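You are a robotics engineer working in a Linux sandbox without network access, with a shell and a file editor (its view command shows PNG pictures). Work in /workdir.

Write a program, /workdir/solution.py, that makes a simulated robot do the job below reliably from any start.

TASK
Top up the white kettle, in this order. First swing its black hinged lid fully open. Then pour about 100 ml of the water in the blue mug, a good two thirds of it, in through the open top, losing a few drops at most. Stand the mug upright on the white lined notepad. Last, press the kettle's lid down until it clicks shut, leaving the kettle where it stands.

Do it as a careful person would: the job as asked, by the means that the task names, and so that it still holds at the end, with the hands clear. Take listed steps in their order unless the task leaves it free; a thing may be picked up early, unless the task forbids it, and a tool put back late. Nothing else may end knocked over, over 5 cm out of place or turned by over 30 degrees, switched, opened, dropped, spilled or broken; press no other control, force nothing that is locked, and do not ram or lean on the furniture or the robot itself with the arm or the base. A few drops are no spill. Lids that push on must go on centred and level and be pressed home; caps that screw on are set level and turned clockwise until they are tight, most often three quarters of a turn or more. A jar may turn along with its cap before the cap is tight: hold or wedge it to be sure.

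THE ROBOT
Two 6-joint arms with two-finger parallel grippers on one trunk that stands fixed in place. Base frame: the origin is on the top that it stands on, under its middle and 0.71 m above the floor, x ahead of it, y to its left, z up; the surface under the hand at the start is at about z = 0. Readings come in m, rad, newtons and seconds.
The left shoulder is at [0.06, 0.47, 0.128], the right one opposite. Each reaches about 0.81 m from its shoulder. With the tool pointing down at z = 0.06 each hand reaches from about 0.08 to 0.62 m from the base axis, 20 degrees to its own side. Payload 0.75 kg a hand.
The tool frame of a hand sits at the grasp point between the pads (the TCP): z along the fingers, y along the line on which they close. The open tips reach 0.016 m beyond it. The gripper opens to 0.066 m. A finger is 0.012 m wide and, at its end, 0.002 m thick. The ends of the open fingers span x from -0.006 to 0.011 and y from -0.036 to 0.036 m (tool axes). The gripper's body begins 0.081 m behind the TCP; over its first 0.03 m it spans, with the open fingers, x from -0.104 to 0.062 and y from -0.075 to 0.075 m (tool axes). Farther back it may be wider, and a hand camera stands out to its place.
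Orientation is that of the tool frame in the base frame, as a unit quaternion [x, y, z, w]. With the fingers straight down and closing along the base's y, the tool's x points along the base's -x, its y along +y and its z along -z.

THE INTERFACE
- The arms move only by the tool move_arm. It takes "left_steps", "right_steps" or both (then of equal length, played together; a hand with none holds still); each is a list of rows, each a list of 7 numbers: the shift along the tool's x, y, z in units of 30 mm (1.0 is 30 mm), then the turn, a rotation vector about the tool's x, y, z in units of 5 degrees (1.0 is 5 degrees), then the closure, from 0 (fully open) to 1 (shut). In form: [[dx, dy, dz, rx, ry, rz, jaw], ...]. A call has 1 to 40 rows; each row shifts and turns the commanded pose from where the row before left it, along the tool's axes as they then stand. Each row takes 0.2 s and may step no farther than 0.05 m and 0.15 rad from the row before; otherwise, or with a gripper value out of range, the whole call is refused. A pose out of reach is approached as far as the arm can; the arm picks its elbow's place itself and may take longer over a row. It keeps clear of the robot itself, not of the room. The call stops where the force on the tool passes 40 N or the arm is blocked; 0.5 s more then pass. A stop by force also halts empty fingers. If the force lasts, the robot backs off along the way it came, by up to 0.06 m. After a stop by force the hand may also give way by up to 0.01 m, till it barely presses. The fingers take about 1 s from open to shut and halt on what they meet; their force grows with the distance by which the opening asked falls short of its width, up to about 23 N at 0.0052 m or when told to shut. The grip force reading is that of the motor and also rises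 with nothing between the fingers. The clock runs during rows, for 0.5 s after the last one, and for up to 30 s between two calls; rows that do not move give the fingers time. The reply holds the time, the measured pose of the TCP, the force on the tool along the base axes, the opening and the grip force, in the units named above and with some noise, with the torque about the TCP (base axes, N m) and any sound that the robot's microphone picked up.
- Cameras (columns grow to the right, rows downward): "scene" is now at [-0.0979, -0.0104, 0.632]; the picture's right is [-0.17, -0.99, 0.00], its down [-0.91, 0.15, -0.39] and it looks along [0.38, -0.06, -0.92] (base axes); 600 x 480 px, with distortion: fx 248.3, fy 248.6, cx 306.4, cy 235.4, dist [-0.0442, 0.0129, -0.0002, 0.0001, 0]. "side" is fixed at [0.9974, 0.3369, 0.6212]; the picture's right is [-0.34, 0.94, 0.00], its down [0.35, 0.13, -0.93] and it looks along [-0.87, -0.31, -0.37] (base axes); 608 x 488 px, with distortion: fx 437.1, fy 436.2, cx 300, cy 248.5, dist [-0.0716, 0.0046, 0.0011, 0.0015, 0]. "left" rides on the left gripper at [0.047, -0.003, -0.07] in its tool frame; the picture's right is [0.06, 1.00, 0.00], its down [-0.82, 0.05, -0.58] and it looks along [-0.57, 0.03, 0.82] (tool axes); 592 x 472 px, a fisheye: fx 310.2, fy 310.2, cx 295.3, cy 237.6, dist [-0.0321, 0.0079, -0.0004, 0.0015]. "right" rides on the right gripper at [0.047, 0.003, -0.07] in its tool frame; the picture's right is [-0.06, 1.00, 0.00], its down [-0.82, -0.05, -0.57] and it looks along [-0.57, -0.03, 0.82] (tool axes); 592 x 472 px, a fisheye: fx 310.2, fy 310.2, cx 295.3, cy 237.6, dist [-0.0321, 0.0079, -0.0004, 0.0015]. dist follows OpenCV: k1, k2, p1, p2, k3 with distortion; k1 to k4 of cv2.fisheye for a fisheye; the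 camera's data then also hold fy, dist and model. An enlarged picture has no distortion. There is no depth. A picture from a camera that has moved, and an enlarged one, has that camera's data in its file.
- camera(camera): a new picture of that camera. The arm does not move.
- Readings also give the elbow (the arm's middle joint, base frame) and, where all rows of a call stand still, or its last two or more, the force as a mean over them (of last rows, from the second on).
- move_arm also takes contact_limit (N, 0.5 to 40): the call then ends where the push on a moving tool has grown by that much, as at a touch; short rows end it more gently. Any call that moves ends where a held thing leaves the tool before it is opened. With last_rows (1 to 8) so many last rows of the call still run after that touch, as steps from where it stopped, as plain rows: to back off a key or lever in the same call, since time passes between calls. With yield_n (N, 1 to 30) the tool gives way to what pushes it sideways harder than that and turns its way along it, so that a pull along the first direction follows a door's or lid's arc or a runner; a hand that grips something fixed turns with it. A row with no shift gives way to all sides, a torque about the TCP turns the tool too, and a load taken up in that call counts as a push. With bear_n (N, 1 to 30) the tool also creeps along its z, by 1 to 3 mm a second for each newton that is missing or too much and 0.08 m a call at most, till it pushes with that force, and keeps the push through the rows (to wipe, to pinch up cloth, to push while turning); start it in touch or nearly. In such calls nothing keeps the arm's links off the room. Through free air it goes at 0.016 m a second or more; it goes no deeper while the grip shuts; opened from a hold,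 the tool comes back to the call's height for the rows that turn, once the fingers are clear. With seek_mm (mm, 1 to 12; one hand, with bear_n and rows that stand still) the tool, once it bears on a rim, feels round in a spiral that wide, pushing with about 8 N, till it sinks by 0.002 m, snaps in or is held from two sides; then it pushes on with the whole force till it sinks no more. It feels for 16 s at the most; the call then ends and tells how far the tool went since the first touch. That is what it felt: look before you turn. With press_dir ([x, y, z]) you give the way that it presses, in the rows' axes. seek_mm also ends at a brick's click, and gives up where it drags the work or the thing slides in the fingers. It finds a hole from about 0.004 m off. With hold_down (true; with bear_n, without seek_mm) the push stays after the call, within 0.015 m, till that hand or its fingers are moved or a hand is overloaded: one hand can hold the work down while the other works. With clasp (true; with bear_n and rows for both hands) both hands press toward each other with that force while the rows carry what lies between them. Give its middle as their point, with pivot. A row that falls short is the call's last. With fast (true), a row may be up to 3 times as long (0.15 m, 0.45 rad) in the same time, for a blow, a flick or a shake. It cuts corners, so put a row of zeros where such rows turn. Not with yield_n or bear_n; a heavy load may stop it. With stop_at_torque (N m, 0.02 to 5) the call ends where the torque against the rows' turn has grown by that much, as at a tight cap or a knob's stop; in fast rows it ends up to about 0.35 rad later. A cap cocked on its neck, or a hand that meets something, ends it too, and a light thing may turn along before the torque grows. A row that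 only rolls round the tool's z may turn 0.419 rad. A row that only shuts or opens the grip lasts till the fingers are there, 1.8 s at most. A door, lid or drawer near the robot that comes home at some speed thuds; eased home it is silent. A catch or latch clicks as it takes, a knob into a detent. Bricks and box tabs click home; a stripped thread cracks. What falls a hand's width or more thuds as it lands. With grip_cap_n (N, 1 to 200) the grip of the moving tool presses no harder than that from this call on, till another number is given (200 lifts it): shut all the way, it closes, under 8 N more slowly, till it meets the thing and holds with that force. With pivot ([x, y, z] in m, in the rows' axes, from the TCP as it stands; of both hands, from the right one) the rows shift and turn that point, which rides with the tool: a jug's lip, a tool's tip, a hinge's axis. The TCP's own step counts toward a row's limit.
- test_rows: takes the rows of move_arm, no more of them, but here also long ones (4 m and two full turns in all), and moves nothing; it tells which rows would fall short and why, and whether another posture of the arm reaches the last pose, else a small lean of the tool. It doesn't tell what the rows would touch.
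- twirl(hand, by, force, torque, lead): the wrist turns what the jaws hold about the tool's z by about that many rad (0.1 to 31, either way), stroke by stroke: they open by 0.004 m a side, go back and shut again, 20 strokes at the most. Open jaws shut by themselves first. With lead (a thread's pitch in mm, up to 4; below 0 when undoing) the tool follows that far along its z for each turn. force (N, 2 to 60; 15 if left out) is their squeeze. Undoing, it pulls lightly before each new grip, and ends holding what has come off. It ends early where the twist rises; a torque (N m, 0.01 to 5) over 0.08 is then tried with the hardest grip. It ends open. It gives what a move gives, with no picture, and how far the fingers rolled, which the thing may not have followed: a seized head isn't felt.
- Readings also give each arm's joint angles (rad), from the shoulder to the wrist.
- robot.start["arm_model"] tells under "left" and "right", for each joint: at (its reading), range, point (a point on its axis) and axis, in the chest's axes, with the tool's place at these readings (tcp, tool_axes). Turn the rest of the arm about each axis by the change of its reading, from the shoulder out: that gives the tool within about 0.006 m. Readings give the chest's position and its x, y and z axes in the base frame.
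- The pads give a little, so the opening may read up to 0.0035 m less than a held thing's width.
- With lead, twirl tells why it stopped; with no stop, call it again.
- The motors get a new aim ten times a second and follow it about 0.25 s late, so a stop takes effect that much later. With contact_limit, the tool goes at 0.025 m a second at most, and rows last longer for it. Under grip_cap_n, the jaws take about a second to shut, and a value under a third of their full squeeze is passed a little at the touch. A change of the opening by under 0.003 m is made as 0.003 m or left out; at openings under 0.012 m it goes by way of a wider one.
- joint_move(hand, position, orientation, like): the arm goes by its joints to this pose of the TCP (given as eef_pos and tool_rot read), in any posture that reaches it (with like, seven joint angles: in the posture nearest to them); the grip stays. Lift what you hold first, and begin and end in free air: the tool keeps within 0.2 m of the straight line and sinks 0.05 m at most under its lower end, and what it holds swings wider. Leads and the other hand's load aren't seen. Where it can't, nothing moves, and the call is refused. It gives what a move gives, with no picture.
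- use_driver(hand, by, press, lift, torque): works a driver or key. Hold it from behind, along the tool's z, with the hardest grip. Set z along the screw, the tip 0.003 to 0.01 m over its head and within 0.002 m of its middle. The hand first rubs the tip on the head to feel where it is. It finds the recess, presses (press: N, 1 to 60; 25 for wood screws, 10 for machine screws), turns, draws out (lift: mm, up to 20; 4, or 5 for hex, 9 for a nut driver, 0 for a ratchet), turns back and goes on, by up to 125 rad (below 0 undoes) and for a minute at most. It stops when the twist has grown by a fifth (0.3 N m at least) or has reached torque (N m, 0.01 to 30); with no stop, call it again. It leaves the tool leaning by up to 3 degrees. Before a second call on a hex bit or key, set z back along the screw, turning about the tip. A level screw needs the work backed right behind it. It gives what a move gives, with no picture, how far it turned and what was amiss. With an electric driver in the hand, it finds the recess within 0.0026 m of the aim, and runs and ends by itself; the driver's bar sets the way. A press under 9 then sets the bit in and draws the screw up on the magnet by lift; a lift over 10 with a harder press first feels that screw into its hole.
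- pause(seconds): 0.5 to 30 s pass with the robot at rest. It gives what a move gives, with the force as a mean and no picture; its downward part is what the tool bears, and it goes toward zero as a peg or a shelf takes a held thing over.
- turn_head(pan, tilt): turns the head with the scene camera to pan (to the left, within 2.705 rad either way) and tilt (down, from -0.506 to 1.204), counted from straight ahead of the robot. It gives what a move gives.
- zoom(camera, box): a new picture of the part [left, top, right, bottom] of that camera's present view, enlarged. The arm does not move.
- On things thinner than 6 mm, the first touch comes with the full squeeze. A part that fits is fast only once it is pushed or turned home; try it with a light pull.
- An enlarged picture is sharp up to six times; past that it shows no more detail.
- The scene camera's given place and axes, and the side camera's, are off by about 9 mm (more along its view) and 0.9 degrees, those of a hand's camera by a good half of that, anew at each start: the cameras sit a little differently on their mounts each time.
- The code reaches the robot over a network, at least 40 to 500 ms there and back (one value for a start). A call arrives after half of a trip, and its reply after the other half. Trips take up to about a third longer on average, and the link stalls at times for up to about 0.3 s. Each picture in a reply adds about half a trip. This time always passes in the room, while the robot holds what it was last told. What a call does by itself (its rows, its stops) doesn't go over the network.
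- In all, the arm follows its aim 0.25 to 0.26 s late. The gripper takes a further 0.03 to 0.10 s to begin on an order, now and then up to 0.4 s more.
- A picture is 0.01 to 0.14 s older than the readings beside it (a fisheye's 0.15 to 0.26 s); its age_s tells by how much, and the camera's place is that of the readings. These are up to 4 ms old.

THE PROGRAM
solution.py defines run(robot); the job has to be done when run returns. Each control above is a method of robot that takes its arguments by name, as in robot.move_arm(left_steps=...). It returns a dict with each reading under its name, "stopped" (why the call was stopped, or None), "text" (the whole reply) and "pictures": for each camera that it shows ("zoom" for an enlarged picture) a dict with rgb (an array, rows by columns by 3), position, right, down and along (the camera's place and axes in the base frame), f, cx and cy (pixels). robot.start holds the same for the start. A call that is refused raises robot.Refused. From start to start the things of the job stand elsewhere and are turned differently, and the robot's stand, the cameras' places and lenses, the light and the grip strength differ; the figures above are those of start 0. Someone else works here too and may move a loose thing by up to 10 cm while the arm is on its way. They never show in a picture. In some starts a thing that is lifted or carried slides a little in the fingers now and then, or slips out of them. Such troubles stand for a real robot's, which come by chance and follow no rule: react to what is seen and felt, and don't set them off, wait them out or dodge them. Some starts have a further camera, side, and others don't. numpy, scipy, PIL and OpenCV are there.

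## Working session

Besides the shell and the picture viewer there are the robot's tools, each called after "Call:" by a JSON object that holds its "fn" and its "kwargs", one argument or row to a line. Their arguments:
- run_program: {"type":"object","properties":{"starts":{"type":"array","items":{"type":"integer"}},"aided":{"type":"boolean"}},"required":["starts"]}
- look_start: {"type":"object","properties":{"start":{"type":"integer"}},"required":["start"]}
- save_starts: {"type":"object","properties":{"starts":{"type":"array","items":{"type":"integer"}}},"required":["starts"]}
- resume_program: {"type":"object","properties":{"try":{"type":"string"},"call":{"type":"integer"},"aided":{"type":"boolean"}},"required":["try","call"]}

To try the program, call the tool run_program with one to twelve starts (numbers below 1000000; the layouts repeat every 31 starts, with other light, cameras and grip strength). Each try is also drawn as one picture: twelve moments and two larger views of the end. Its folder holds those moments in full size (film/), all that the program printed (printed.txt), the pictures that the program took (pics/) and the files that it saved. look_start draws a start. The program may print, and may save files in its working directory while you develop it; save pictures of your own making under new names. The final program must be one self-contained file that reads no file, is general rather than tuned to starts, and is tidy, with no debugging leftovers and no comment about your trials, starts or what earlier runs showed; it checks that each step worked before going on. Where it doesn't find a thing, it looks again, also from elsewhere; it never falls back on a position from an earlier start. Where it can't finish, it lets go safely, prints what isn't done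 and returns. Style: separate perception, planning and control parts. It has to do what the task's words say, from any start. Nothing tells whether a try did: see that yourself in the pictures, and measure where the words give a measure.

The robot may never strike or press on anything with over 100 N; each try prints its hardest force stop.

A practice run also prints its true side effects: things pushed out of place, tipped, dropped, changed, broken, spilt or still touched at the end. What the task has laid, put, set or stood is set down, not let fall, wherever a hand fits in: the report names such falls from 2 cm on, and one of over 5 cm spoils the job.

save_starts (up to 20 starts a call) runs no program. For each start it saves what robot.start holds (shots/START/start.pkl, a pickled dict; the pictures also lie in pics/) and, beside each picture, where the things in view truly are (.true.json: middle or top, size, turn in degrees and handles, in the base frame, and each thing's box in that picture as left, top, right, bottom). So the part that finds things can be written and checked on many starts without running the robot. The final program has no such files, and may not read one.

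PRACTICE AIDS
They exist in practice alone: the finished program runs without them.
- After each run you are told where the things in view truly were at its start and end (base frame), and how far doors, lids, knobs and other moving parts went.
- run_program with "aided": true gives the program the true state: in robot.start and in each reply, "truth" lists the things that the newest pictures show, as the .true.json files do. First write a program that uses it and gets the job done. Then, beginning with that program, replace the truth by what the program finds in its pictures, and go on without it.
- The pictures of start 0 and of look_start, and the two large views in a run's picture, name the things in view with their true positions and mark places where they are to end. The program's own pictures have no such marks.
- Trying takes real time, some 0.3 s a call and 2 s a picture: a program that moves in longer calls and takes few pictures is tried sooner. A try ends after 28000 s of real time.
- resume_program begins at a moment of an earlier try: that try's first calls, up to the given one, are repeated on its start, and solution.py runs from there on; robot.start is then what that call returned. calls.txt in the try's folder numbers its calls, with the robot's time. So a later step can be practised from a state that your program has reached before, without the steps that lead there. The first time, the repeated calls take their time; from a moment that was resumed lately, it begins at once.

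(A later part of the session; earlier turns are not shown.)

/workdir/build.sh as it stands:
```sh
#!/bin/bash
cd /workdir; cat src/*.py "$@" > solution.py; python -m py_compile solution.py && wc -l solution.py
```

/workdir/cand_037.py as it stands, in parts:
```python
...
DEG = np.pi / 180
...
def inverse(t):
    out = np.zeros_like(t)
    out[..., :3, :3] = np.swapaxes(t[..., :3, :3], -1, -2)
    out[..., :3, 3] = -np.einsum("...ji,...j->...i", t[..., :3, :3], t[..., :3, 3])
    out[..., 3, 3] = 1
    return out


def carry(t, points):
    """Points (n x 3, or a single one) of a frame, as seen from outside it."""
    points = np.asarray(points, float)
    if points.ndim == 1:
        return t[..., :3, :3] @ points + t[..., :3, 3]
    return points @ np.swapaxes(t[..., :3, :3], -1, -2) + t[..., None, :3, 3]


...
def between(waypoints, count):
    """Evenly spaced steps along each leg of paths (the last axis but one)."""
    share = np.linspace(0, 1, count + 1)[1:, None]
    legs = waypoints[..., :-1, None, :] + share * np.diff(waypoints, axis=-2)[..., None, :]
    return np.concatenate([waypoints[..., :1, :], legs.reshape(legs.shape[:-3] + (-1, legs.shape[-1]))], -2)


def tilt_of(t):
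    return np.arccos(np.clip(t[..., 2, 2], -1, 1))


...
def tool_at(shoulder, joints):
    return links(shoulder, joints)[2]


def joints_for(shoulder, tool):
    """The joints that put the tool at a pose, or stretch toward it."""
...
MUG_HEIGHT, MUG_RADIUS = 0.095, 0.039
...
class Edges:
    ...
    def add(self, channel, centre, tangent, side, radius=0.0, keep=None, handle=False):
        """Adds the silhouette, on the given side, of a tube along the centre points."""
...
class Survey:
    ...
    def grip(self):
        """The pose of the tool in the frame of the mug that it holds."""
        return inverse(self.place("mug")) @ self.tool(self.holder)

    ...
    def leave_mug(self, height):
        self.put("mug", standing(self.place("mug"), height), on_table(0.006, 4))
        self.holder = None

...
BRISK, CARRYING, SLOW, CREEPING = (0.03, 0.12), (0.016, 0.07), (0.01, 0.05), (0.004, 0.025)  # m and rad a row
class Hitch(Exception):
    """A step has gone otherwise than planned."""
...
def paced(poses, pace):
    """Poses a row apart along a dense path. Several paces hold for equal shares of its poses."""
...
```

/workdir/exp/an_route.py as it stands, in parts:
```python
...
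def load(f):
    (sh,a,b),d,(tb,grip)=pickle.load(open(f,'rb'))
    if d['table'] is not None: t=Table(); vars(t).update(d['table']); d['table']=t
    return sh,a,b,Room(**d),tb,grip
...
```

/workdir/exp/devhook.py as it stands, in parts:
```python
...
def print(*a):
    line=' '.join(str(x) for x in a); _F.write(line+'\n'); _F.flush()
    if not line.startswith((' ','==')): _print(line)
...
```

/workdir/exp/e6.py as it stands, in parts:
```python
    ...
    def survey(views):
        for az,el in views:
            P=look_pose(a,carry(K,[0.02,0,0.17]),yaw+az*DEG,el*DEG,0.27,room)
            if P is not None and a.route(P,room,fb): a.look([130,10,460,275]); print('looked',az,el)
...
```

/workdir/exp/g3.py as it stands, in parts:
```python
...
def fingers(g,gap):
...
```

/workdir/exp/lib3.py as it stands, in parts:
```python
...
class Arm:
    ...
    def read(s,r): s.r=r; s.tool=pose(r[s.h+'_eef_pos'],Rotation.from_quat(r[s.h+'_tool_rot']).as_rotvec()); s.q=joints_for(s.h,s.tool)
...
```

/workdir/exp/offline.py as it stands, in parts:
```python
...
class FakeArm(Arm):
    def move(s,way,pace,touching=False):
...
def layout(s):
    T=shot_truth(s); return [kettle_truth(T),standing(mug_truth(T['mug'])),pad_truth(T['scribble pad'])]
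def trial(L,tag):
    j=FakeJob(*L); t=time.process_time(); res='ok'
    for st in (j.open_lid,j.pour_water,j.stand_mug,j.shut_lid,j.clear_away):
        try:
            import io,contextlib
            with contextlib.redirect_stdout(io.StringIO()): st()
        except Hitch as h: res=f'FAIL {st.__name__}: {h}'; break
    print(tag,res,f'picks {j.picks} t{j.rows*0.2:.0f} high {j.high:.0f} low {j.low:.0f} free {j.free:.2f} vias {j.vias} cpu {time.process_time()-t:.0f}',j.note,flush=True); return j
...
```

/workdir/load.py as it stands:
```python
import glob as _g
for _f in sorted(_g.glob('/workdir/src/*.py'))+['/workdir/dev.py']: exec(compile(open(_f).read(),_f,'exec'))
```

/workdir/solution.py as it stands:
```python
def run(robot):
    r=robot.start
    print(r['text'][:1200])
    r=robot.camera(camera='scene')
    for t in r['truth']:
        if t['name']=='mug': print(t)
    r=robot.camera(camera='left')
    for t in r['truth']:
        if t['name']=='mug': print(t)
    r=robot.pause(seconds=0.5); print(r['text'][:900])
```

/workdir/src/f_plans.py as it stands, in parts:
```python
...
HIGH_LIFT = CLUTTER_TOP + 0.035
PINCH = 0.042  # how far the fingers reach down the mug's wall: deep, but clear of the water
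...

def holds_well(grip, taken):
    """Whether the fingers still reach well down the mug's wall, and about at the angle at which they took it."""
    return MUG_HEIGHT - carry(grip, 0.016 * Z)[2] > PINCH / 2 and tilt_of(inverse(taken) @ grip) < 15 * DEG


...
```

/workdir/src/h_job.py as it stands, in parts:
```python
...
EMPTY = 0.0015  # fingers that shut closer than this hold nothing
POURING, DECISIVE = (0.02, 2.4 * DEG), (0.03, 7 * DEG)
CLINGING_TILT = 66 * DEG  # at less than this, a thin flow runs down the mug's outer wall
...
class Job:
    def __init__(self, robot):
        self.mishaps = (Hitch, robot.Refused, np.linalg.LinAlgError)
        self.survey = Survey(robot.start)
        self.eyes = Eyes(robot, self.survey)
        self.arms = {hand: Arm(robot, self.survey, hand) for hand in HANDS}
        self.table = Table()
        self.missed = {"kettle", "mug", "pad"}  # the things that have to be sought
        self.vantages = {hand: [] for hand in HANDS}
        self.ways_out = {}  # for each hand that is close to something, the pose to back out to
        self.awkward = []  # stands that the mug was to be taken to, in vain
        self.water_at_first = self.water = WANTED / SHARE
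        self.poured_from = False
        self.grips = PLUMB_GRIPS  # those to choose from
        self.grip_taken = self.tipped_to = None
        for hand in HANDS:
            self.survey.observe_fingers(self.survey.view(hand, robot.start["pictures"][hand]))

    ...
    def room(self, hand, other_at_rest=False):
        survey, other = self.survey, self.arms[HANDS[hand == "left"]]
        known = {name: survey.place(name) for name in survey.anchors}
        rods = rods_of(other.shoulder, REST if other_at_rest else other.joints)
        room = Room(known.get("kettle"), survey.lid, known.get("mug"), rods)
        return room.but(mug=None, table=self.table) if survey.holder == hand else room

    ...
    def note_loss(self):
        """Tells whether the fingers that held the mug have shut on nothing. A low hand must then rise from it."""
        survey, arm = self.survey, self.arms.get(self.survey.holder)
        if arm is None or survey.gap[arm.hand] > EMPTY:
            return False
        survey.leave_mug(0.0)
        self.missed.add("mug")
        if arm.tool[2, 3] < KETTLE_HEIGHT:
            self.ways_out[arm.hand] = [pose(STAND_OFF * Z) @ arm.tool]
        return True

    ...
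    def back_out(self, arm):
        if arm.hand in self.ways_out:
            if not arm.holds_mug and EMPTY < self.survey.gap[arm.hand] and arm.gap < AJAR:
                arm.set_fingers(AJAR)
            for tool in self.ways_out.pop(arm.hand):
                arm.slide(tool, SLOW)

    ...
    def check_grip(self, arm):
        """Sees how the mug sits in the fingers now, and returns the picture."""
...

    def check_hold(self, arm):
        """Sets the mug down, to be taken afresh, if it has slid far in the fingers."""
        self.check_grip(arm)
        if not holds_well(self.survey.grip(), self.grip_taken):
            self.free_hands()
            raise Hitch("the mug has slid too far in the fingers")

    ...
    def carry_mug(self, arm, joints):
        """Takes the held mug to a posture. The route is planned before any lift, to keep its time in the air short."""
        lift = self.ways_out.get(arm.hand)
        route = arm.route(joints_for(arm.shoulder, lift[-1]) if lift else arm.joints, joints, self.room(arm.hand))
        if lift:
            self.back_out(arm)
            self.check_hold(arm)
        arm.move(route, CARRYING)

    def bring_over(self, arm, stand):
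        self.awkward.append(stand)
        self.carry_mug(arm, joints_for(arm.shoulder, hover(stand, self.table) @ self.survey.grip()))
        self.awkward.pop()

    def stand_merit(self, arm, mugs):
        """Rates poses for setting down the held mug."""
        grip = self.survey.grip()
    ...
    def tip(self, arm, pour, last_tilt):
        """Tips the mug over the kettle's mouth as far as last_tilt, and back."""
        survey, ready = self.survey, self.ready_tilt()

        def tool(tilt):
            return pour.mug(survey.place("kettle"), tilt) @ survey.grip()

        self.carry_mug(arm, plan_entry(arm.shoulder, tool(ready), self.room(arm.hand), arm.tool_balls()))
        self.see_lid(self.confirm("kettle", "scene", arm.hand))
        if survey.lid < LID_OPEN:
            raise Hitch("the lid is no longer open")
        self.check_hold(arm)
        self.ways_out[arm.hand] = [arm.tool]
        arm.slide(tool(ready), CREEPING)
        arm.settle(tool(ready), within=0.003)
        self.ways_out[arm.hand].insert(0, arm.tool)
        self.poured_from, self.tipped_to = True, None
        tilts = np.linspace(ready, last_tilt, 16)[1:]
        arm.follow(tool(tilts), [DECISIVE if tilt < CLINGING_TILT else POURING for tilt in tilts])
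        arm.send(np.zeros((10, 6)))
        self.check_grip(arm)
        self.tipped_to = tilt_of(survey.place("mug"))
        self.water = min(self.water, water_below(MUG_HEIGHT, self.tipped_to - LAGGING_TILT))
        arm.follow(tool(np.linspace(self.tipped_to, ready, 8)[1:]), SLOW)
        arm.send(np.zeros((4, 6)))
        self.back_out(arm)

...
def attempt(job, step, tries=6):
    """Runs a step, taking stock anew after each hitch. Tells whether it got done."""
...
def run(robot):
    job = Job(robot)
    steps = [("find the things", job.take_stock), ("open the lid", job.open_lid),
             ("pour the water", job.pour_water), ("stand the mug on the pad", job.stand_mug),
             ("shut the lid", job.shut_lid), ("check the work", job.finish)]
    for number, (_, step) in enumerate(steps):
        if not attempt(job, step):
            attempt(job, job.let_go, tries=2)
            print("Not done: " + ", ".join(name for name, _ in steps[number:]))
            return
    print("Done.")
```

```bash
cd /workdir && cp cand_037.py solution.py && python - <<'E'
import re
def sub(path, old, new):
    s=open(path).read(); assert s.count(old)==1,(path,old,s.count(old)); open(path,'w').write(s.replace(old,new))

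sub('src/f_plans.py','''def holds_well(grip, taken):
    """Whether the fingers still reach well down the mug's wall, and about at the angle at which they took it."""
    return MUG_HEIGHT - carry(grip, 0.016 * Z)[2] > PINCH / 2 and tilt_of(inverse(taken) @ grip) < 15 * DEG
''','''def holds_well(grip, taken, share):
    """Whether the fingers keep this share of their reach down the mug's wall, and about their first angle."""
    return MUG_HEIGHT - carry(grip, 0.016 * Z)[2] > share * PINCH and tilt_of(inverse(taken) @ grip) < 15 * DEG
''')

sub('src/h_job.py','''    def check_hold(self, arm):
        """Sets the mug down, to be taken afresh, if it has slid far in the fingers."""
        self.check_grip(arm)
        if not holds_well(self.survey.grip(), self.grip_taken):
''','''    def check_hold(self, arm, share):
        """Sets the mug down, to be taken afresh, if it has slid till less than this share of the pinch is left."""
        self.check_grip(arm)
        if not holds_well(self.survey.grip(), self.grip_taken, share):
''')

sub('src/h_job.py','''        """Takes the held mug to a posture. The route is planned before any lift, to keep its time in the air short."""
        lift = self.ways_out.get(arm.hand)
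        route = arm.route(joints_for(arm.shoulder, lift[-1]) if lift else arm.joints, joints, self.room(arm.hand))
        if lift:
            self.back_out(arm)
            self.check_hold(arm)
        arm.move(route, CARRYING)
''','''        """Takes the held mug to a posture. The route is planned before any lift, to keep its time in the air short.

        The hold is checked after the lift, and again where the route leaves the table to rise high."""
        lift = self.ways_out.get(arm.hand)
        route = arm.route(joints_for(arm.shoulder, lift[-1]) if lift else arm.joints, joints, self.room(arm.hand))
        if lift:
            heights = (tool_at(arm.shoulder, route) @ inverse(self.survey.grip()))[:, 2, 3]
            low, route = np.split(route, [np.argmax(heights > HIGH_LIFT + 0.02)])
            self.back_out(arm)
            self.check_hold(arm, FIRM)
            if len(low):
                arm.move(low, CARRYING)
                self.check_hold(arm, FIRM)
        arm.move(route, CARRYING)
''')
sub('src/h_job.py','''            raise Hitch("the lid is no longer open")
        self.check_hold(arm)
''','''            raise Hitch("the lid is no longer open")
        self.check_hold(arm, PASSABLE)
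''')
sub('src/h_job.py','''POURING, DECISIVE =''','''FIRM, PASSABLE = 0.75, 0.5  # the share of the pinch that must be left to raise the mug high, and to go on there
POURING, DECISIVE =''')
sub('src/h_job.py','''        self.poured_from = False
        self.grips''','''        self.poured_from = self.dropped = False
        self.grips''')
sub('src/h_job.py','''        survey.leave_mug(0.0)
        self.missed.add("mug")
''','''        survey.leave_mug(0.0)
        self.missed.add("mug")
        self.dropped = True
''')
sub('src/h_job.py','''    for number, (_, step) in enumerate(steps):
        if not attempt(job, step):
            attempt(job, job.let_go, tries=2)
            print("Not done: " + ", ".join(name for name, _ in steps[number:]))
            return
    print("Done.")
''','''    while steps and attempt(job, steps[0][1]):
        steps.pop(0)
    if steps:
        attempt(job, job.let_go, tries=2)
    print("Not done: " + ", ".join(name for name, _ in steps) if steps else "All steps are done.")
    if job.dropped:
        print("The mug slipped out of the fingers on the way, so water may have been spilt.")
''')
E
cat > exp/t_split.py <<'E'
import sys; ARG=sys.argv[1:]; sys.argv=sys.argv[:1]
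exec(open('exp/offline.py').read())
_r=FakeArm.route
def route(s,a,b,room):
    out=_r(s,a,b,room)
    if s.holds_mug:
        g=inverse(s.survey.grip()); J=np.r_[[a],out]
        h=(tool_at(s.shoulder,J)@g)[:,2,3]; n=[len(paced(tool_at(s.shoulder,between(J[i:i+2],20)),CARRYING)) for i in range(len(J)-1)]
        if h[-1]>0.13: JOB.note+=f'\n     h {np.round(h*1000).astype(int)} rows {n}'
    return out
FakeArm.route=route
for s in [s for s in STARTS if s<31][int(ARG[0])::4]: trial(layout(s),s)
E
nproc; for i in 0 1 2 3; do OMP_NUM_THREADS=1 timeout 550 python exp/t_split.py $i > /tmp/split$i.txt 2>&1 & done; wait; cat /tmp/split?.txt | cut -c1-170
```

```text
2
0 ok picks 1 t111 high 17 low 8 free 0.29 vias 0 cpu 9  lidl(330,20,20) pourr3.4
     h [ 40 126 258] rows [10, 18] lidl(330,20,20)
5 ok picks 1 t123 high 21 low 13 free 0.08 vias 3 cpu 6  lidl(150,-30,-30) pourr2.2
     h [ 40  42 180 297 273] rows [17, 10, 22, 8] lidl(150,-30,-30)
10 ok picks 1 t115 high 26 low 7 free 0.10 vias 3 cpu 9  lidr(180,0,0) pourr3.5
     h [ 40 159 211 283 268] rows [10, 18, 23, 9] lidr(180,0,0)
14 ok picks 3 t195 high 27 low 29 free 0.11 vias 4 cpu 12  lidl(315,20,20) pourl3.4
     h [ 40  42 176 279 244 268] rows [21, 13, 16, 9, 22] lidl(315,20,20)
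18 ok picks 1 t122 high 15 low 15 free 0.12 vias 2 cpu 8  lidl(180,-40,-10) pourr3.2
     h [ 40  42  42 121 253] rows [22, 12, 14, 14] lidl(180,-40,-10)
22 ok picks 1 t114 high 17 low 10 free 0.28 vias 2 cpu 10  lidl(30,20,20) pourr3.4
     h [ 40  42 185 258] rows [6, 13, 12] lidl(30,20,20)
26 ok picks 3 t187 high 28 low 30 free 0.04 vias 3 cpu 9  lidl(75,-40,-40) pourl3.3
     h [ 40  47 248 271 288 258] rows [5, 17, 12, 18, 10] lidl(75,-40,-40)
1 ok picks 3 t182 high 29 low 30 free 0.10 vias 3 cpu 12  lidr(30,40,20) pourl3.4
     h [ 40  42  42  69 325 273] rows [5, 11, 21, 20, 16] lidr(165,-30,20)
6 ok picks 1 t118 high 14 low 17 free 0.15 vias 2 cpu 4  lidl(255,-40,-40) pourr2.6
     h [ 40  42 268] rows [24, 18] lidl(255,-40,-40)
11 ok picks 1 t115 high 17 low 12 free 0.26 vias 2 cpu 7  lidl(330,30,20) pourr3.4
     h [ 40  42  42  42 190 258] rows [8, 8, 8, 11, 17] lidl(330,30,20)
15 ok picks 2 t144 high 15 low 19 free 0.14 vias 1 cpu 10  lidr(90,-50,-60) pourl3.4
     h [ 40 258] rows [22] lidr(90,-50,-60)
19 ok picks 3 t190 high 23 low 34 free 0.10 vias 2 cpu 9  lidl(75,-50,-50) pourl3.4
     h [ 40  42  42  42 310 256 273] rows [20, 12, 9, 19, 11, 11] lidl(75,-50,-50)
23 ok picks 1 t105 high 17 low 11 free 0.12 vias 3 cpu 6  lidr(285,40,40) pourr3.0
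     h [ 40  42 292 258] rows [8, 19, 12] lidr(285,40,40)
27 ok picks 1 t123 high 21 low 18 free 0.09 vias 4 cpu 8  lidr(210,-20,-20) pourr3.2
     h [ 40  42 290 268] rows [41, 23, 12] lidr(210,-20,-20)
2 ok picks 3 t205 high 37 low 28 free 0.19 vias 5 cpu 12  lidr(180,-40,-10) pourl3.1
     h [ 40 136 181 208 233 251 258] rows [12, 17, 31, 13, 13, 4] lidr(180,-40,-10)
7 ok picks 1 t135 high 15 low 19 free 0.17 vias 3 cpu 9  lidl(210,-30,-30) pourr3.2
     h [ 40  42 253] rows [50, 20] lidl(210,-30,-30)
12 ok picks 1 t122 high 25 low 10 free 0.20 vias 5 cpu 7  lidl(75,30,30) pourr3.4
     h [ 40  42  88 247 258] rows [8, 8, 16, 12] lidl(75,30,30)
16 ok picks 3 t195 high 34 low 30 free 0.13 vias 5 cpu 11  lidl(45,-50,-50) pourl3.4
     h [ 40 331 291 234 258] rows [23, 27, 22, 13] lidl(45,-50,-50)
20 ok picks 1 t120 high 16 low 15 free 0.30 vias 2 cpu 6  lidl(210,-30,-30) pourr3.2
     h [ 40  42 182 253] rows [18, 12, 12] lidl(210,-30,-30)
24 ok picks 1 t126 high 16 low 16 free 0.11 vias 1 cpu 6  lidl(180,-10,-10) pourr3.2
     h [ 40  42 261 253] rows [38, 16, 11] lidl(180,-10,-10)
28 ok picks 3 t194 high 29 low 38 free 0.10 vias 4 cpu 13  lidl(210,20,20) pourl3.5
     h [ 40  42 235 253] rows [12, 29, 11] lidl(210,20,20)
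4 ok picks 1 t118 high 18 low 13 free 0.14 vias 3 cpu 8  lidr(315,20,20) pourr3.5
     h [ 40  42  42 147 252 268] rows [5, 3, 9, 9, 12] lidr(315,20,20)
9 ok picks 3 t181 high 19 low 30 free 0.13 vias 3 cpu 6  lidr(150,-50,-30) pourl2.9
     h [ 40  42 251 253] rows [23, 16, 16] lidr(150,-50,-30)
13 ok picks 1 t104 high 18 low 12 free 0.12 vias 4 cpu 6  lidr(285,40,40) pourr3.1
     h [ 40  42 245 258] rows [6, 19, 13] lidr(285,40,40)
17 ok picks 1 t128 high 19 low 11 free 0.13 vias 2 cpu 6  lidl(135,40,40) pourr2.6
     h [ 40  42 125 235 273] rows [10, 9, 14, 11] lidl(135,40,40)
21 ok picks 3 t164 high 15 low 24 free 0.11 vias 1 cpu 10  lidl(285,-80,-90) pourl3.4
     h [ 40 258] rows [22] lidl(285,-80,-90)
25 ok picks 1 t123 high 17 low 10 free 0.30 vias 0 cpu 7  lidl(45,30,20) pourr3.4
     h [ 40  42 273] rows [13, 26] lidl(45,30,20)
30 ok picks 1 t126 high 20 low 12 free 0.10 vias 2 cpu 8  lidl(150,-30,-30) pourr3.2
     h [ 40  42 235 253] rows [15, 17, 19] lidl(150,-30,-30)
```

```bash
cd /workdir && sed -i 's/np.argmax(heights > HIGH_LIFT + 0.02)/np.argmax(heights > LIFT + 0.015)/' src/h_job.py && cat > exp/inject2.py <<'E'

# ---------------- fault injection (development only): my own check is told once that the hold is poor ----------------
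_hw=holds_well; _seen=[]
def holds_well(g,t,share):
    _seen.append(share); fake=len(_seen)==2
    print('  holds_well',len(_seen),share,_hw(g,t,share),'FAKED POOR' if fake else '')
    return _hw(g,t,share) and not fake
E
./build.sh exp/devhook.py exp/inject2.py
```

```text
2081 solution.py
```

Call:
{"fn": "run_program", "kwargs": {
  "starts": [7,24,18],
  "aided": true
}}

```text
start 7: the program ran to its end; ended at 262 s after 131 calls; force stops 0; side effects: none; picture: runs/043_start7/film.png
truly, at the start (base frame, m): kettle lid middle [0.277, 0.0, 0.199], turned to -0.0 degrees (shut 0.0, open 82.0); mug middle [0.032, -0.201, 0.048], turned 47.0 degrees; kettle middle [0.286, 0.027, 0.098], turned 72.0 degrees; scribble pad middle [0.273, -0.331, 0.005], turned 158.0 degrees; thick black marker middle [0.332, 0.503, 0.008], turned -97.0 degrees; long double marker cap middle [0.302, 0.483, 0.006], turned 81.0 degrees; broad pen nib middle [0.276, 0.466, 0.004], turned to 0.0 degrees (shut 0.0, open 2.0); grey twin-tip pen middle [0.337, 0.456, 0.004], turned -100.0 degrees; peach gel pen middle [0.346, 0.465, 0.005], turned -99.0 degrees; black sign pen middle [0.357, 0.439, 0.005], turned -99.0 degrees; black double marker middle [0.367, 0.472, 0.005], turned -99.0 degrees; black brush pen middle [0.373, 0.484, 0.005], turned -98.0 degrees; olive gel pen middle [0.333, 0.529, 0.004], turned -94.0 degrees; wooden pen tray middle [0.285, -0.55, 0.012], turned 0.0 degrees; frosted gel pen middle [0.3, 0.381, 0.004], turned -97.0 degrees; grey rollerball pen middle [0.334, 0.565, 0.005], turned -92.0 degrees
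truly, at the end (base frame, m): kettle lid middle [0.276, 0.001, 0.199], turned to -0.0 degrees (shut 0.0, open 82.0); mug middle [0.291, -0.337, 0.058], turned -38.0 degrees; kettle middle [0.286, 0.027, 0.098], turned 72.0 degrees; scribble pad middle [0.273, -0.33, 0.005], turned 158.0 degrees; thick black marker middle [0.332, 0.503, 0.008], turned -97.0 degrees; long double marker cap middle [0.302, 0.483, 0.006], turned 81.0 degrees; broad pen nib middle [0.276, 0.466, 0.004], turned to 0.0 degrees (shut 0.0, open 2.0); grey twin-tip pen middle [0.337, 0.456, 0.004], turned -100.0 degrees; peach gel pen middle [0.346, 0.465, 0.005], turned -99.0 degrees; black double marker middle [0.367, 0.472, 0.005], turned -99.0 degrees; black sign pen middle [0.357, 0.439, 0.005], turned -99.0 degrees; olive gel pen middle [0.333, 0.529, 0.004], turned -94.0 degrees; black brush pen middle [0.373, 0.484, 0.005], turned -98.0 degrees; grey rollerball pen middle [0.334, 0.565, 0.005], turned -92.0 degrees; frosted gel pen middle [0.3, 0.381, 0.004], turned -97.0 degrees; aqua click pen middle [0.399, 0.506, 0.005], turned -104.0 degrees
truly, parts that move: kettle lid turns from 0 (shut) to 82 (open) degrees: -0 at the start, -0 to 82 on the way, -0 at the end; broad pen nib turns from 0 (shut) to 2 (open) degrees: 0 at the start, 0 to 0 on the way, 0 at the end; kettle switch turns from 0 (shut) to 14 (open) degrees: -0 at the start, -0 to -0 on the way, 0 at the end; right table drawer slides from 0 (shut) to 280 (open) mm: 0 at the start, 0 to 0 on the way, 0 at the end
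pour_water: the mug has slid too far in the fingers
poured about 101 of 136 ml
All steps are done.
clock 258.6 cpu 48.378630764

start 24: the program ran to its end; ended at 169 s after 80 calls; force stops 0; side effects: none; picture: runs/043_start24/film.png
truly, at the start (base frame, m): kettle lid middle [0.235, 0.059, 0.199], turned to -0.0 degrees (shut 0.0, open 82.0); mug middle [0.016, -0.202, 0.048], turned -145.0 degrees; kettle middle [0.234, 0.087, 0.098], turned 94.0 degrees; scribble pad middle [0.208, -0.222, 0.005], turned 117.0 degrees; grey twin marker middle [0.324, 0.426, 0.011], turned -88.0 degrees; wooden pen tray middle [0.285, -0.45, 0.012], turned 0.0 degrees; short grey twin marker cap middle [0.26, 0.424, 0.011], turned 92.0 degrees; frosted gel pen middle [0.3, 0.481, 0.004], turned -97.0 degrees; blue gel pen middle [0.29, 0.414, 0.009], turned -89.0 degrees; white gel pen middle [0.286, 0.456, 0.004], turned -90.0 degrees; long grey twin marker cap middle [0.363, 0.427, 0.012], turned -88.0 degrees; black charcoal pencil middle [0.308, 0.441, 0.004], turned -88.0 degrees; red twin marker middle [0.323, 0.432, 0.005], turned -88.0 degrees; white gel pen cap middle [0.34, 0.456, 0.004], turned -90.0 degrees; blue gel pen cap middle [0.35, 0.416, 0.009], turned -89.0 degrees; red gel pen middle [0.293, 0.42, 0.004], turned -88.0 degrees
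truly, at the end (base frame, m): kettle lid middle [0.232, 0.109, 0.256], turned to 82.0 degrees (shut 0.0, open 82.0); mug middle [0.273, -0.13, 0.052], turned -40.0 degrees; kettle middle [0.234, 0.087, 0.098], turned 94.0 degrees; scribble pad middle [0.208, -0.222, 0.005], turned 117.0 degrees; grey twin marker middle [0.324, 0.426, 0.011], turned -88.0 degrees; long grey twin marker cap middle [0.363, 0.427, 0.012], turned -88.0 degrees; short grey twin marker cap middle [0.26, 0.424, 0.011], turned 92.0 degrees; blue gel pen middle [0.29, 0.414, 0.009], turned -89.0 degrees; frosted gel pen middle [0.3, 0.481, 0.004], turned -97.0 degrees; black charcoal pencil middle [0.308, 0.441, 0.004], turned -88.0 degrees; white gel pen middle [0.286, 0.456, 0.004], turned -90.0 degrees; white gel pen cap middle [0.34, 0.456, 0.004], turned -90.0 degrees; blue gel pen cap middle [0.35, 0.416, 0.009], turned -89.0 degrees; red gel pen middle [0.293, 0.42, 0.004], turned -88.0 degrees; dark sketching pencil middle [0.319, 0.409, 0.004], turned -90.0 degrees; wooden pen tray middle [0.285, -0.45, 0.012], turned 0.0 degrees
truly, parts that move: kettle lid turns from 0 (shut) to 82 (open) degrees: -0 at the start, -0 to 82 on the way, 82 at the end; kettle switch turns from 0 (shut) to 14 (open) degrees: -0 at the start, -0 to -0 on the way, 0 at the end; right table drawer slides from 0 (shut) to 280 (open) mm: 0 at the start, 0 to 0 on the way, 0 at the end
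pour_water: the mug is not where it was
pour_water: the mug is not to be seen
pour_water: the mug is not to be seen
Not done: pour the water, stand the mug on the pad, shut the lid, check the work
clock 169.0 cpu 61.041804323

start 18: the program ran to its end; ended at 222 s after 129 calls; force stops 0; side effects: none; picture: runs/043_start18/film.png
truly, at the start (base frame, m): kettle lid middle [0.294, -0.059, 0.199], turned to -0.0 degrees (shut 0.0, open 82.0); mug middle [0.101, -0.148, 0.048], turned -124.0 degrees; kettle middle [0.294, -0.031, 0.098], turned 89.0 degrees; scribble pad middle [0.367, -0.27, 0.005], turned 169.0 degrees; thick black marker middle [0.332, 0.503, 0.008], turned -97.0 degrees; long double marker cap middle [0.302, 0.483, 0.006], turned 81.0 degrees; broad pen nib middle [0.276, 0.466, 0.004], turned to 0.0 degrees (shut 0.0, open 2.0); grey twin-tip pen middle [0.337, 0.456, 0.004], turned -100.0 degrees; peach gel pen middle [0.346, 0.465, 0.005], turned -99.0 degrees; black sign pen middle [0.357, 0.439, 0.005], turned -99.0 degrees; black double marker middle [0.367, 0.472, 0.005], turned -99.0 degrees; black brush pen middle [0.373, 0.484, 0.005], turned -98.0 degrees; olive gel pen middle [0.333, 0.529, 0.004], turned -94.0 degrees; wooden pen tray middle [0.285, -0.55, 0.012], turned 0.0 degrees; frosted gel pen middle [0.3, 0.381, 0.004], turned -97.0 degrees; grey rollerball pen middle [0.334, 0.565, 0.005], turned -92.0 degrees
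truly, at the end (base frame, m): kettle lid middle [0.293, -0.058, 0.199], turned to -0.0 degrees (shut 0.0, open 82.0); mug middle [0.356, -0.283, 0.058], turned -119.0 degrees; kettle middle [0.294, -0.03, 0.098], turned 89.0 degrees; scribble pad middle [0.367, -0.27, 0.005], turned 169.0 degrees; long double marker cap middle [0.302, 0.483, 0.006], turned 81.0 degrees; thick black marker middle [0.332, 0.503, 0.008], turned -97.0 degrees; broad pen nib middle [0.276, 0.466, 0.004], turned to 0.0 degrees (shut 0.0, open 2.0); grey twin-tip pen middle [0.337, 0.456, 0.004], turned -100.0 degrees; peach gel pen middle [0.346, 0.465, 0.005], turned -99.0 degrees; black sign pen middle [0.357, 0.439, 0.005], turned -99.0 degrees; black double marker middle [0.367, 0.472, 0.005], turned -99.0 degrees; olive gel pen middle [0.333, 0.529, 0.004], turned -94.0 degrees; black brush pen middle [0.373, 0.484, 0.005], turned -98.0 degrees; frosted gel pen middle [0.3, 0.381, 0.004], turned -97.0 degrees; wooden pen tray middle [0.285, -0.55, 0.012], turned 0.0 degrees; grey rollerball pen middle [0.334, 0.565, 0.005], turned -92.0 degrees
truly, parts that move: kettle lid turns from 0 (shut) to 82 (open) degrees: -0 at the start, -0 to 82 on the way, -0 at the end; broad pen nib turns from 0 (shut) to 2 (open) degrees: 0 at the start, 0 to 0 on the way, 0 at the end; kettle switch turns from 0 (shut) to 14 (open) degrees: -0 at the start, -0 to -0 on the way, 0 at the end; right table drawer slides from 0 (shut) to 280 (open) mm: 0 at the start, 0 to 0 on the way, 0 at the end
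pour_water: the mug has slid too far in the fingers
poured about 99 of 137 ml
All steps are done.
clock 219.8 cpu 48.323437905
```

```bash
cd /workdir && sed -n '/== tip/,$p' runs/043_start24/log.txt | cut -c1-200
```

```text
== tip @43 right lip -178 askew 60 way 100 0.0 0.02 to 78.9 cpu 25
== carry_mug @43 right  cpu 25
    44 mv r 0.01  [ 0.2  0.1 -0.7 -0.5 -0.   0.2]
  45 t93 right mug ok 0.97 n94 h0.94 err [-4.6 -5.2 -1.3] tilt 1.1/1 grip r35.9 z68.8 lean0.8
  holds_well 1 0.75 True 
    46 mv r 0.016  [ 1.6 -1.4 -0.7 -0.   0.  -0.1]
  47 t100 right mug ok 0.96 n94 h1.0 err [ 2.3 -1.3 -1.3] tilt 0.8/1 grip r35.9 z68.5 lean0.8
  holds_well 2 0.75 True FAKED POOR
== free_hands @47   cpu 26
== set_down @47 right  cpu 26
== carry_mug @47 right  cpu 26
    48 mv r 0.016  [-1.8  0.1  0.2 -0.2 -0.2  0.3]
  49 t102 right mug ok 0.98 n96 h1.0 err [ 2.4 -1.9 -1.1] tilt 0.3/1 grip r35.9 z68.4 lean0.9
    50 mv r 0.01  [ 0.2  0.2  0.  -0.1  0.1 -0.2]
    51 mv r 0.004  [ 0.4  0.1  0.7  0.1  0.1 -0.1]
    52 mv r 0.004 T [ 0.2  0.4  5.5  0.3 -0.3 -0. ]
  53 t108 right mug ok 0.98 n98 h1.0 err [ 2.5 -1.4 -0.6] tilt 0.2/0 grip r35.9 z68.5 lean1.0
    fingers right (0.04,) 0.0403
    55 mv r 0.01  [ 0.3 -0.3 -1.7 -0.1 -0.   0.4]
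  56 t114 right mug NO 0.55 n105 h0.42 err [-7.5 -6.2 -4.5] tilt 0.0/14
  56 t114 right mug NO 0.52 n100 h0.33 err [-7.5 -6.2 -4.5] tilt 0.0/14
  57 t114 scene mug NO 0.37 n38 h1.0 err [-7.5 -6.2 -4.5] tilt 0.0/14
  57 t114 scene mug NO 0.38 n37 h1.0 err [-7.5 -6.2 -4.5] tilt 0.0/14
pour_water: the mug is not where it was
== take_stock @57   cpu 28
  58 t114 scene kettle ok 0.84 n172 h0.98 err [-4.8  2.9  0. ] tilt 0.0/0 yaw -0.4 lid 82.0 at [0.234, 0.087] 94.0
  59 t114 scene mug NO 0.33 n34 h1.0 err [-7.5 -6.2 -4.5] tilt 0.0/14
    61 mv r 0.03  [ 1.4 -0.9  0.1 -0.1 -0.1  0. ]
pour_water: the mug is not to be seen
== take_stock @69   cpu 45
  70 t145 scene kettle ok 0.83 n169 h0.98 err [-4.9  2.9  0. ] tilt 0.0/0 yaw -0.4 lid 82.0 at [0.234, 0.087] 94.0
  71 t145 scene mug NO 0.34 n41 h0.1 err [-7.5 -6.2 -4.5] tilt 0.0/14
pour_water: the mug is not to be seen
== let_go @80   cpu 61
== free_hands @80   cpu 61
Not done: pour the water, stand the mug on the pad, shut the lid, check the work
clock 169.0 cpu 61.041804323
```

View /workdir/runs/043_start24/film.png

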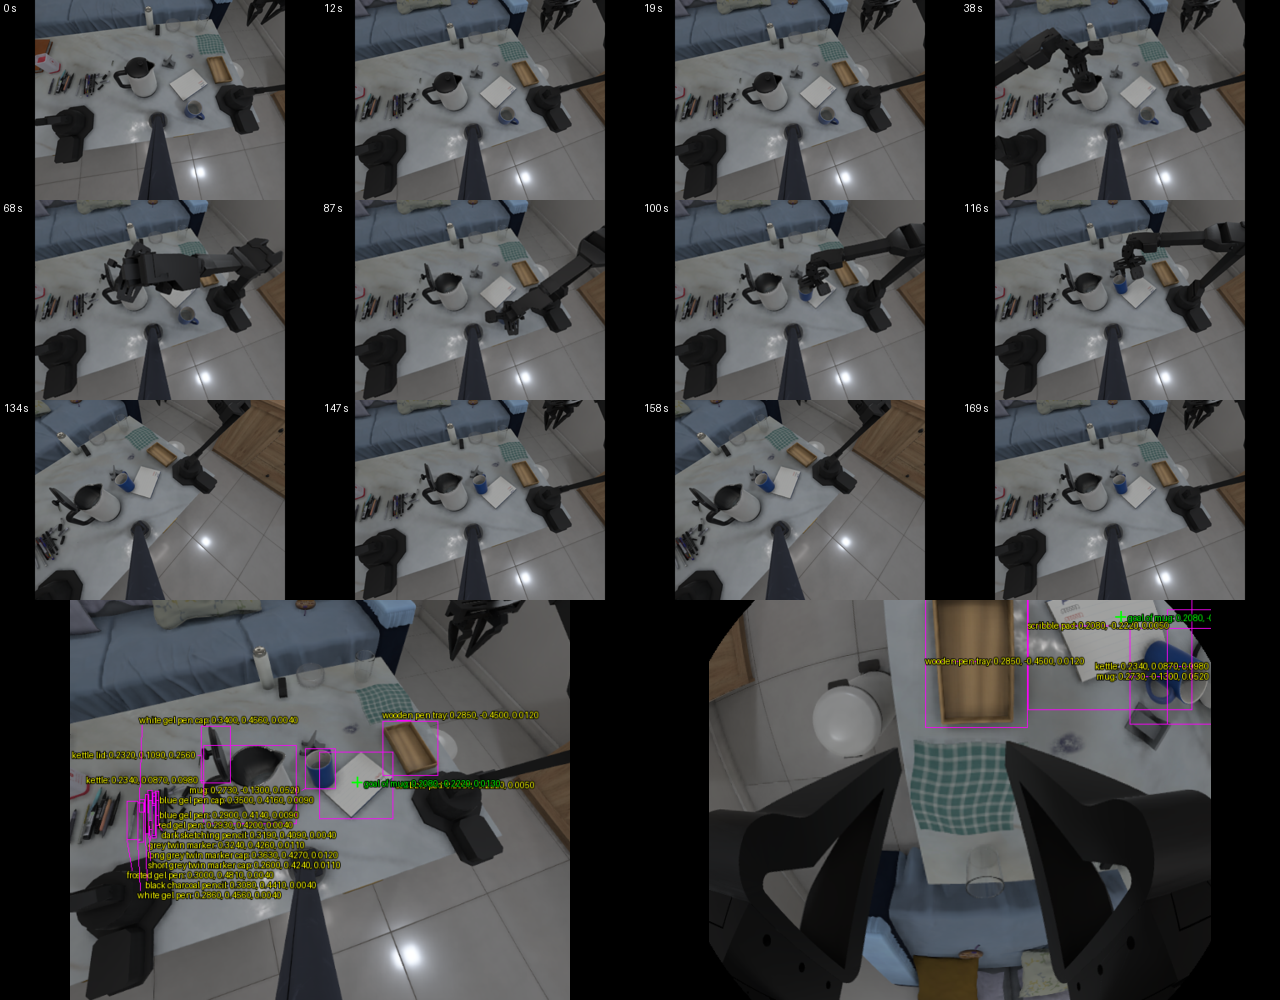

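```bash
cd /workdir && cat src/b_solids.py; sed -n 1,112p src/a_geometry.py
```

```text
# =====================================================================================
# The things' shapes. Each frame stands on the table under the thing's axis, x toward its handle.
# =====================================================================================

MUG_HEIGHT, MUG_RADIUS = 0.095, 0.039
MUG_HANDLE = np.insert([(0.043, 0.080), (0.0495, 0.0827), (0.056, 0.0817), (0.063, 0.0765), (0.0677, 0.0683),
                        (0.0696, 0.059), (0.0687, 0.050), (0.065, 0.0408), (0.059, 0.0326), (0.0515, 0.0255),
                        (0.044, 0.0214)], 1, 0, axis=1)
HANDLE_SECTION = [0.0044, 0.0066]  # half its thickness and half its width
KETTLE_HEIGHT = 0.196
HINGE, KNOB = np.array([0.0585, 0, 0.199]), np.array([-0.016, 0, 0.222])
LID_OPEN = 82 * DEG
PAD_SIZE = np.array([0.2, 0.14, 0.01])


def lid_at(angle):
    return spin(Y, angle, HINGE)


def corner(a, b):
    """The signed distance from a solid bounded by two faces at right angles, given theirs."""
    return np.hypot(np.maximum(a, 0), np.maximum(b, 0)) + np.minimum(np.maximum(a, b), 0)


def radius_of(p):
    return np.hypot(p[..., 0], p[..., 1])


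def from_rod(p, a, b):
    a, along = np.asarray(a, float), np.subtract(b, a)
    share = np.clip((p - a) @ along / (along @ along), 0, 1)
    return np.linalg.norm(p - a - share[..., None] * along, axis=-1)


def from_kettle_body(p):
    wall = radius_of(p) - np.interp(p[..., 2], [0.03, KETTLE_HEIGHT], [0.078, 0.058])
    spout = 0.5 * (-0.082 - p[..., 0]) + 0.8 * np.abs(p[..., 1]) + 0.35 * (KETTLE_HEIGHT - p[..., 2]) - 0.003
    spout = np.maximum(spout, np.maximum(p[..., 0], -0.082 - p[..., 0]))
    return corner(np.minimum(wall, spout), p[..., 2] - KETTLE_HEIGHT)


def from_kettle_handle(p):
    loop = corner(np.abs(p[..., 0] - 0.05) - 0.045, np.abs(p[..., 2] - 0.11) - 0.043) - 0.028
    return np.where(p[..., 0] > 0.03, np.hypot(loop, p[..., 1]) - 0.012, np.linalg.norm(p - [0.06, 0, 0.11], axis=-1))


def from_kettle_switch(p):
    return from_rod(p, 0.025 * Z, 0.112 * heading(-57 * DEG) + 0.025 * Z) - 0.018


def from_lid(p):
    """The signed distance from the lid with its knob, in the frame that swings with it."""
    r, z = radius_of(p), p[..., 2]
    dome = 0.21 - 0.01 * np.minimum(r / 0.057, 1) ** 2
    plate = corner(np.maximum(r - 0.057, -0.041 - p[..., 0]), np.maximum(0.195 - z, z - dome))
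    return np.minimum(plate, corner(radius_of(p - KNOB) - 0.0115, np.abs(z - 0.217) - 0.01))


def from_mug(p):
    body = corner(radius_of(p) - MUG_RADIUS, p[..., 2] - MUG_HEIGHT)
    return np.minimum(body, from_rod(p, (0.05, 0, 0.04), (0.05, 0, 0.06)) - 0.028)


def from_robot(p):
    """The signed distance from the camera mast and the arms' pedestals."""
    foot = corner(radius_of(p) - 0.05, p[..., 2] - 0.075)
    mast = np.minimum(from_rod(p, (0, 0, 0.07), (-0.165, 0, 0.58)) - 0.024, foot)
    folded = np.stack([p[..., 0], np.abs(p[..., 1]), p[..., 2]], -1)
    return np.minimum(mast, corner(radius_of(folded - SHOULDER["left"]) - 0.08, p[..., 2] - 0.2))


def balls(points, radius):
    points = np.reshape(points, (-1, 3))
    return np.c_[points, np.full(len(points), radius)]


def carry_balls(t, spheres):
    points = carry(t, spheres[:, :3])
    return np.concatenate([points, np.broadcast_to(spheres[:, 3:], points.shape[:-1] + (1,))], -1)


def finger_balls(gap):
    return np.array([(x, side * (gap / 2 + y), z, r) for side in (1, -1) for x, y, z, r in [
        (0.005, 0.002, 0.011, 0.006), (0.003, 0.004, 0, 0.009), (0.002, 0.007, -0.015, 0.014),
        (0, 0.012, -0.035, 0.021), (0, 0.015, -0.06, 0.028)]])


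GRIPPER_BALLS = np.r_[
    balls([(x, y, -0.096) for x in (-0.012, 0.012) for y in np.linspace(-0.064, 0.064, 6)], 0.018),
    [(0.05, 0, -0.085, 0.018), (0.035, 0, -0.105, 0.016), (-0.022, 0, -0.125, 0.03), (-0.06, 0, -0.125, 0.023),
     (-0.1, 0, -0.116, 0.036), (0, 0, -0.16, 0.034), (0, 0, -0.2, 0.036)]]
FOREARM_BALLS = balls(np.linspace(0, 0.25, 6)[:, None] * Z, 0.04)
UPPER_ARM_BALLS = balls(np.linspace(0.2, 0.3, 2)[:, None] * Z, 0.04)
MUG_BALLS = balls([0.033 * heading(np.arange(12) * 30 * DEG) + z * Z for z in np.linspace(0.005, 0.09, 5)], 0.006)
MUG_HANDLE_BALLS = balls(MUG_HANDLE[1::2], 0.008)
WHOLE_MUG_BALLS = np.r_[MUG_BALLS, MUG_HANDLE_BALLS]


def arm_balls(shoulder, joints, tool_balls):
    upper, fore, tool = links(shoulder, joints)
    return np.concatenate([carry_balls(upper, UPPER_ARM_BALLS), carry_balls(fore, FOREARM_BALLS),
                           carry_balls(tool, np.r_[GRIPPER_BALLS, tool_balls])], -2)


import copy

import cv2
import numpy as np
from scipy.ndimage import distance_transform_edt, uniform_filter1d
from scipy.sparse import csr_matrix
from scipy.sparse.csgraph import dijkstra
from scipy.spatial.distance import cdist
from scipy.spatial.transform import Rotation

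# =====================================================================================
# Geometry. A pose is a 4 x 4 matrix; most helpers also take stacks of them.
# =====================================================================================

X, Y, Z = np.eye(3)
DEG = np.pi / 180


def unit(v):
    return v / (np.linalg.norm(v, axis=-1, keepdims=True) + 1e-12)


def wrap(angle):
    return (angle + np.pi) % (2 * np.pi) - np.pi


def heading(angle):
    """The level direction with this bearing."""
    angle = np.asarray(angle, float)
    return np.stack([np.cos(angle), np.sin(angle), 0 * angle], -1)


def bearing(v):
    return np.arctan2(v[..., 1], v[..., 0])


def pose(shift=(0, 0, 0), turn=(0, 0, 0)):
    """The pose with this origin and this rotation vector."""
    shift, turn = np.broadcast_arrays(np.asarray(shift, float), np.asarray(turn, float))
    out = np.zeros(shift.shape[:-1] + (4, 4))
    rot = Rotation.from_rotvec(turn.reshape(-1, 3).copy()).as_matrix()
    out[..., :3, :3] = rot.reshape(shift.shape + (3,))
    out[..., :3, 3] = shift
    out[..., 3, 3] = 1
    return out


def spin(axis, angle, about=(0, 0, 0)):
    """The turn by an angle about an axis through a point."""
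    about = np.asarray(about, float)
    return pose(about, np.asarray(angle, float)[..., None] * axis) @ pose(-about)


def inverse(t):
    out = np.zeros_like(t)
    out[..., :3, :3] = np.swapaxes(t[..., :3, :3], -1, -2)
    out[..., :3, 3] = -np.einsum("...ji,...j->...i", t[..., :3, :3], t[..., :3, 3])
    out[..., 3, 3] = 1
    return out


def carry(t, points):
    """Points (n x 3, or a single one) of a frame, as seen from outside it."""
    points = np.asarray(points, float)
    if points.ndim == 1:
        return t[..., :3, :3] @ points + t[..., :3, 3]
    return points @ np.swapaxes(t[..., :3, :3], -1, -2) + t[..., None, :3, 3]


def turn_of(t):
    return Rotation.from_matrix(t[..., :3, :3].reshape(-1, 3, 3)).as_rotvec().reshape(t.shape[:-2] + (3,))


def nudged(t, step):
    """The pose shifted by step[:3] and turned by step[3:] about its origin, in outer axes."""
    step = np.asarray(step, float)
    return pose(t[:3, 3] + step[..., :3], step[..., 3:]) @ pose(-t[:3, 3]) @ t


def difference(a, b):
    """The step that nudges pose a to pose b."""
    return np.concatenate([b[..., :3, 3] - a[..., :3, 3], turn_of(b @ inverse(a))], -1)


def distance(a, b):
    """How far apart two poses are: (metres, radians)."""
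    step = difference(a, b)
    return np.linalg.norm(step[..., :3], axis=-1), np.linalg.norm(step[..., 3:], axis=-1)


def stepped(step):
    """The pose with the origin step[:3] and the rotation vector step[3:]."""
    return pose(step[..., :3], step[..., 3:])


def between(waypoints, count):
    """Evenly spaced steps along each leg of paths (the last axis but one)."""
    share = np.linspace(0, 1, count + 1)[1:, None]
    legs = waypoints[..., :-1, None, :] + share * np.diff(waypoints, axis=-2)[..., None, :]
    return np.concatenate([waypoints[..., :1, :], legs.reshape(legs.shape[:-3] + (-1, legs.shape[-1]))], -2)


def tilt_of(t):
    return np.arccos(np.clip(t[..., 2, 2], -1, 1))


def standing(t, height=0.0):
    """The upright pose at this height with the same place and bearing."""
    turn = np.arctan2(t[..., 1, 0] - t[..., 0, 1], t[..., 0, 0] + t[..., 1, 1])
    return pose(t[..., :3, 3] * (X + Y) + height * Z, turn[..., None] * Z)
```

```bash
cd /workdir && cat > exp/t_touch.py <<'E'
exec(open('load.py').read())
import glob,re
out=[]
for f in sorted(glob.glob('runs/0[2-4]*/log.pkl')):
    d=f.rsplit('/',1)[0]
    if int(d[5:8])<23: continue
    try: L=pickle.load(open(f,'rb')); txt=open(d+'/log.txt').read()
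    except Exception as e: continue
    E=[e for e in L if e['name']=='mug' and e['ok']]
    for a,b in zip(E,E[1:]):
        if a['holder'] and not b['holder']:
            out.append((d[5:],a['n'],round(a['place'][2,3]*1000,1),round(b['place'][2,3]*1000,1),round(tilt_of(a['place'])/DEG,1)))
dz=np.array([o[2]-o[3] for o in out]); print(len(dz),np.percentile(dz,[0,5,50,95,100]))
print([o for o in out if abs(o[2]-o[3])>3.5])
E
python exp/t_touch.py
```

```text
51 [-2.9 -1.5 38.4 41.2 42.1]
[('023_start31', 61, np.float64(51.1), np.float64(10.0), np.float64(0.4)), ('023_start32', 41, np.float64(38.2), np.float64(0.0), np.float64(0.2)), ('023_start32', 87, np.float64(38.7), np.float64(0.0), np.float64(0.4)), ('023_start32', 112, np.float64(50.8), np.float64(10.0), np.float64(0.6)), ('023_start35', 62, np.float64(50.2), np.float64(10.0), np.float64(0.4)), ('023_start36', 64, np.float64(50.7), np.float64(10.0), np.float64(0.2)), ('023_start37', 62, np.float64(48.9), np.float64(10.0), np.float64(0.1)), ('023_start38', 63, np.float64(50.1), np.float64(10.0), np.float64(0.3)), ('023_start40', 41, np.float64(37.8), np.float64(0.0), np.float64(0.3)), ('023_start40', 86, np.float64(41.4), np.float64(0.0), np.float64(0.3)), ('023_start40', 111, np.float64(50.7), np.float64(10.0), np.float64(0.1)), ('023_start46', 65, np.float64(40.4), np.float64(0.0), np.float64(0.4)), ('023_start46', 90, np.float64(49.5), np.float64(10.0), np.float64(0.3)), ('023_start49', 64, np.float64(49.2), np.float64(10.0), np.float64(0.3)), ('023_start59', 44, np.float64(38.9), np.float64(0.0), np.float64(0.9)), ('023_start59', 88, np.float64(38.3), np.float64(0.0), np.float64(5.1)), ('023_start59', 113, np.float64(47.7), np.float64(10.0), np.float64(2.6)), ('024_start31', 74, np.float64(51.3), np.float64(10.0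), np.float64(0.1)), ('024_start35', 84, np.float64(50.3), np.float64(10.0), np.float64(0.4)), ('024_start36', 52, np.float64(42.1), np.float64(0.0), np.float64(0.3)), ('024_start36', 98, np.float64(50.8), np.float64(10.0), np.float64(0.3)), ('024_start37', 75, np.float64(48.5), np.float64(10.0), np.float64(0.2)), ('024_start38', 71, np.float64(49.7), np.float64(10.0), np.float64(0.2)), ('024_start46', 72, np.float64(39.7), np.float64(-0.0), np.float64(0.2)), ('024_start46', 97, np.float64(49.6), np.float64(10.0), np.float64(0.9)), ('024_start49', 74, np.float64(49.7), np.float64(10.0), np.float64(0.4)), ('032_start125', 41, np.float64(18.0), np.float64(0.0), np.float64(1.6)), ('032_start125', 86, np.float64(37.3), np.float64(0.0), np.float64(0.5)), ('032_start125', 111, np.float64(49.8), np.float64(10.0), np.float64(0.4)), ('032_start126', 42, np.float64(38.4), np.float64(0.0), np.float64(1.4)), ('032_start126', 87, np.float64(38.8), np.float64(0.0), np.float64(0.1)), ('032_start126', 112, np.float64(50.3), np.float64(10.0), np.float64(0.6)), ('034_start37', 140, np.float64(15.8), np.float64(10.0), np.float64(0.2)), ('043_start7', 54, np.float64(9.9), np.float64(0.0), np.float64(0.2))]
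```

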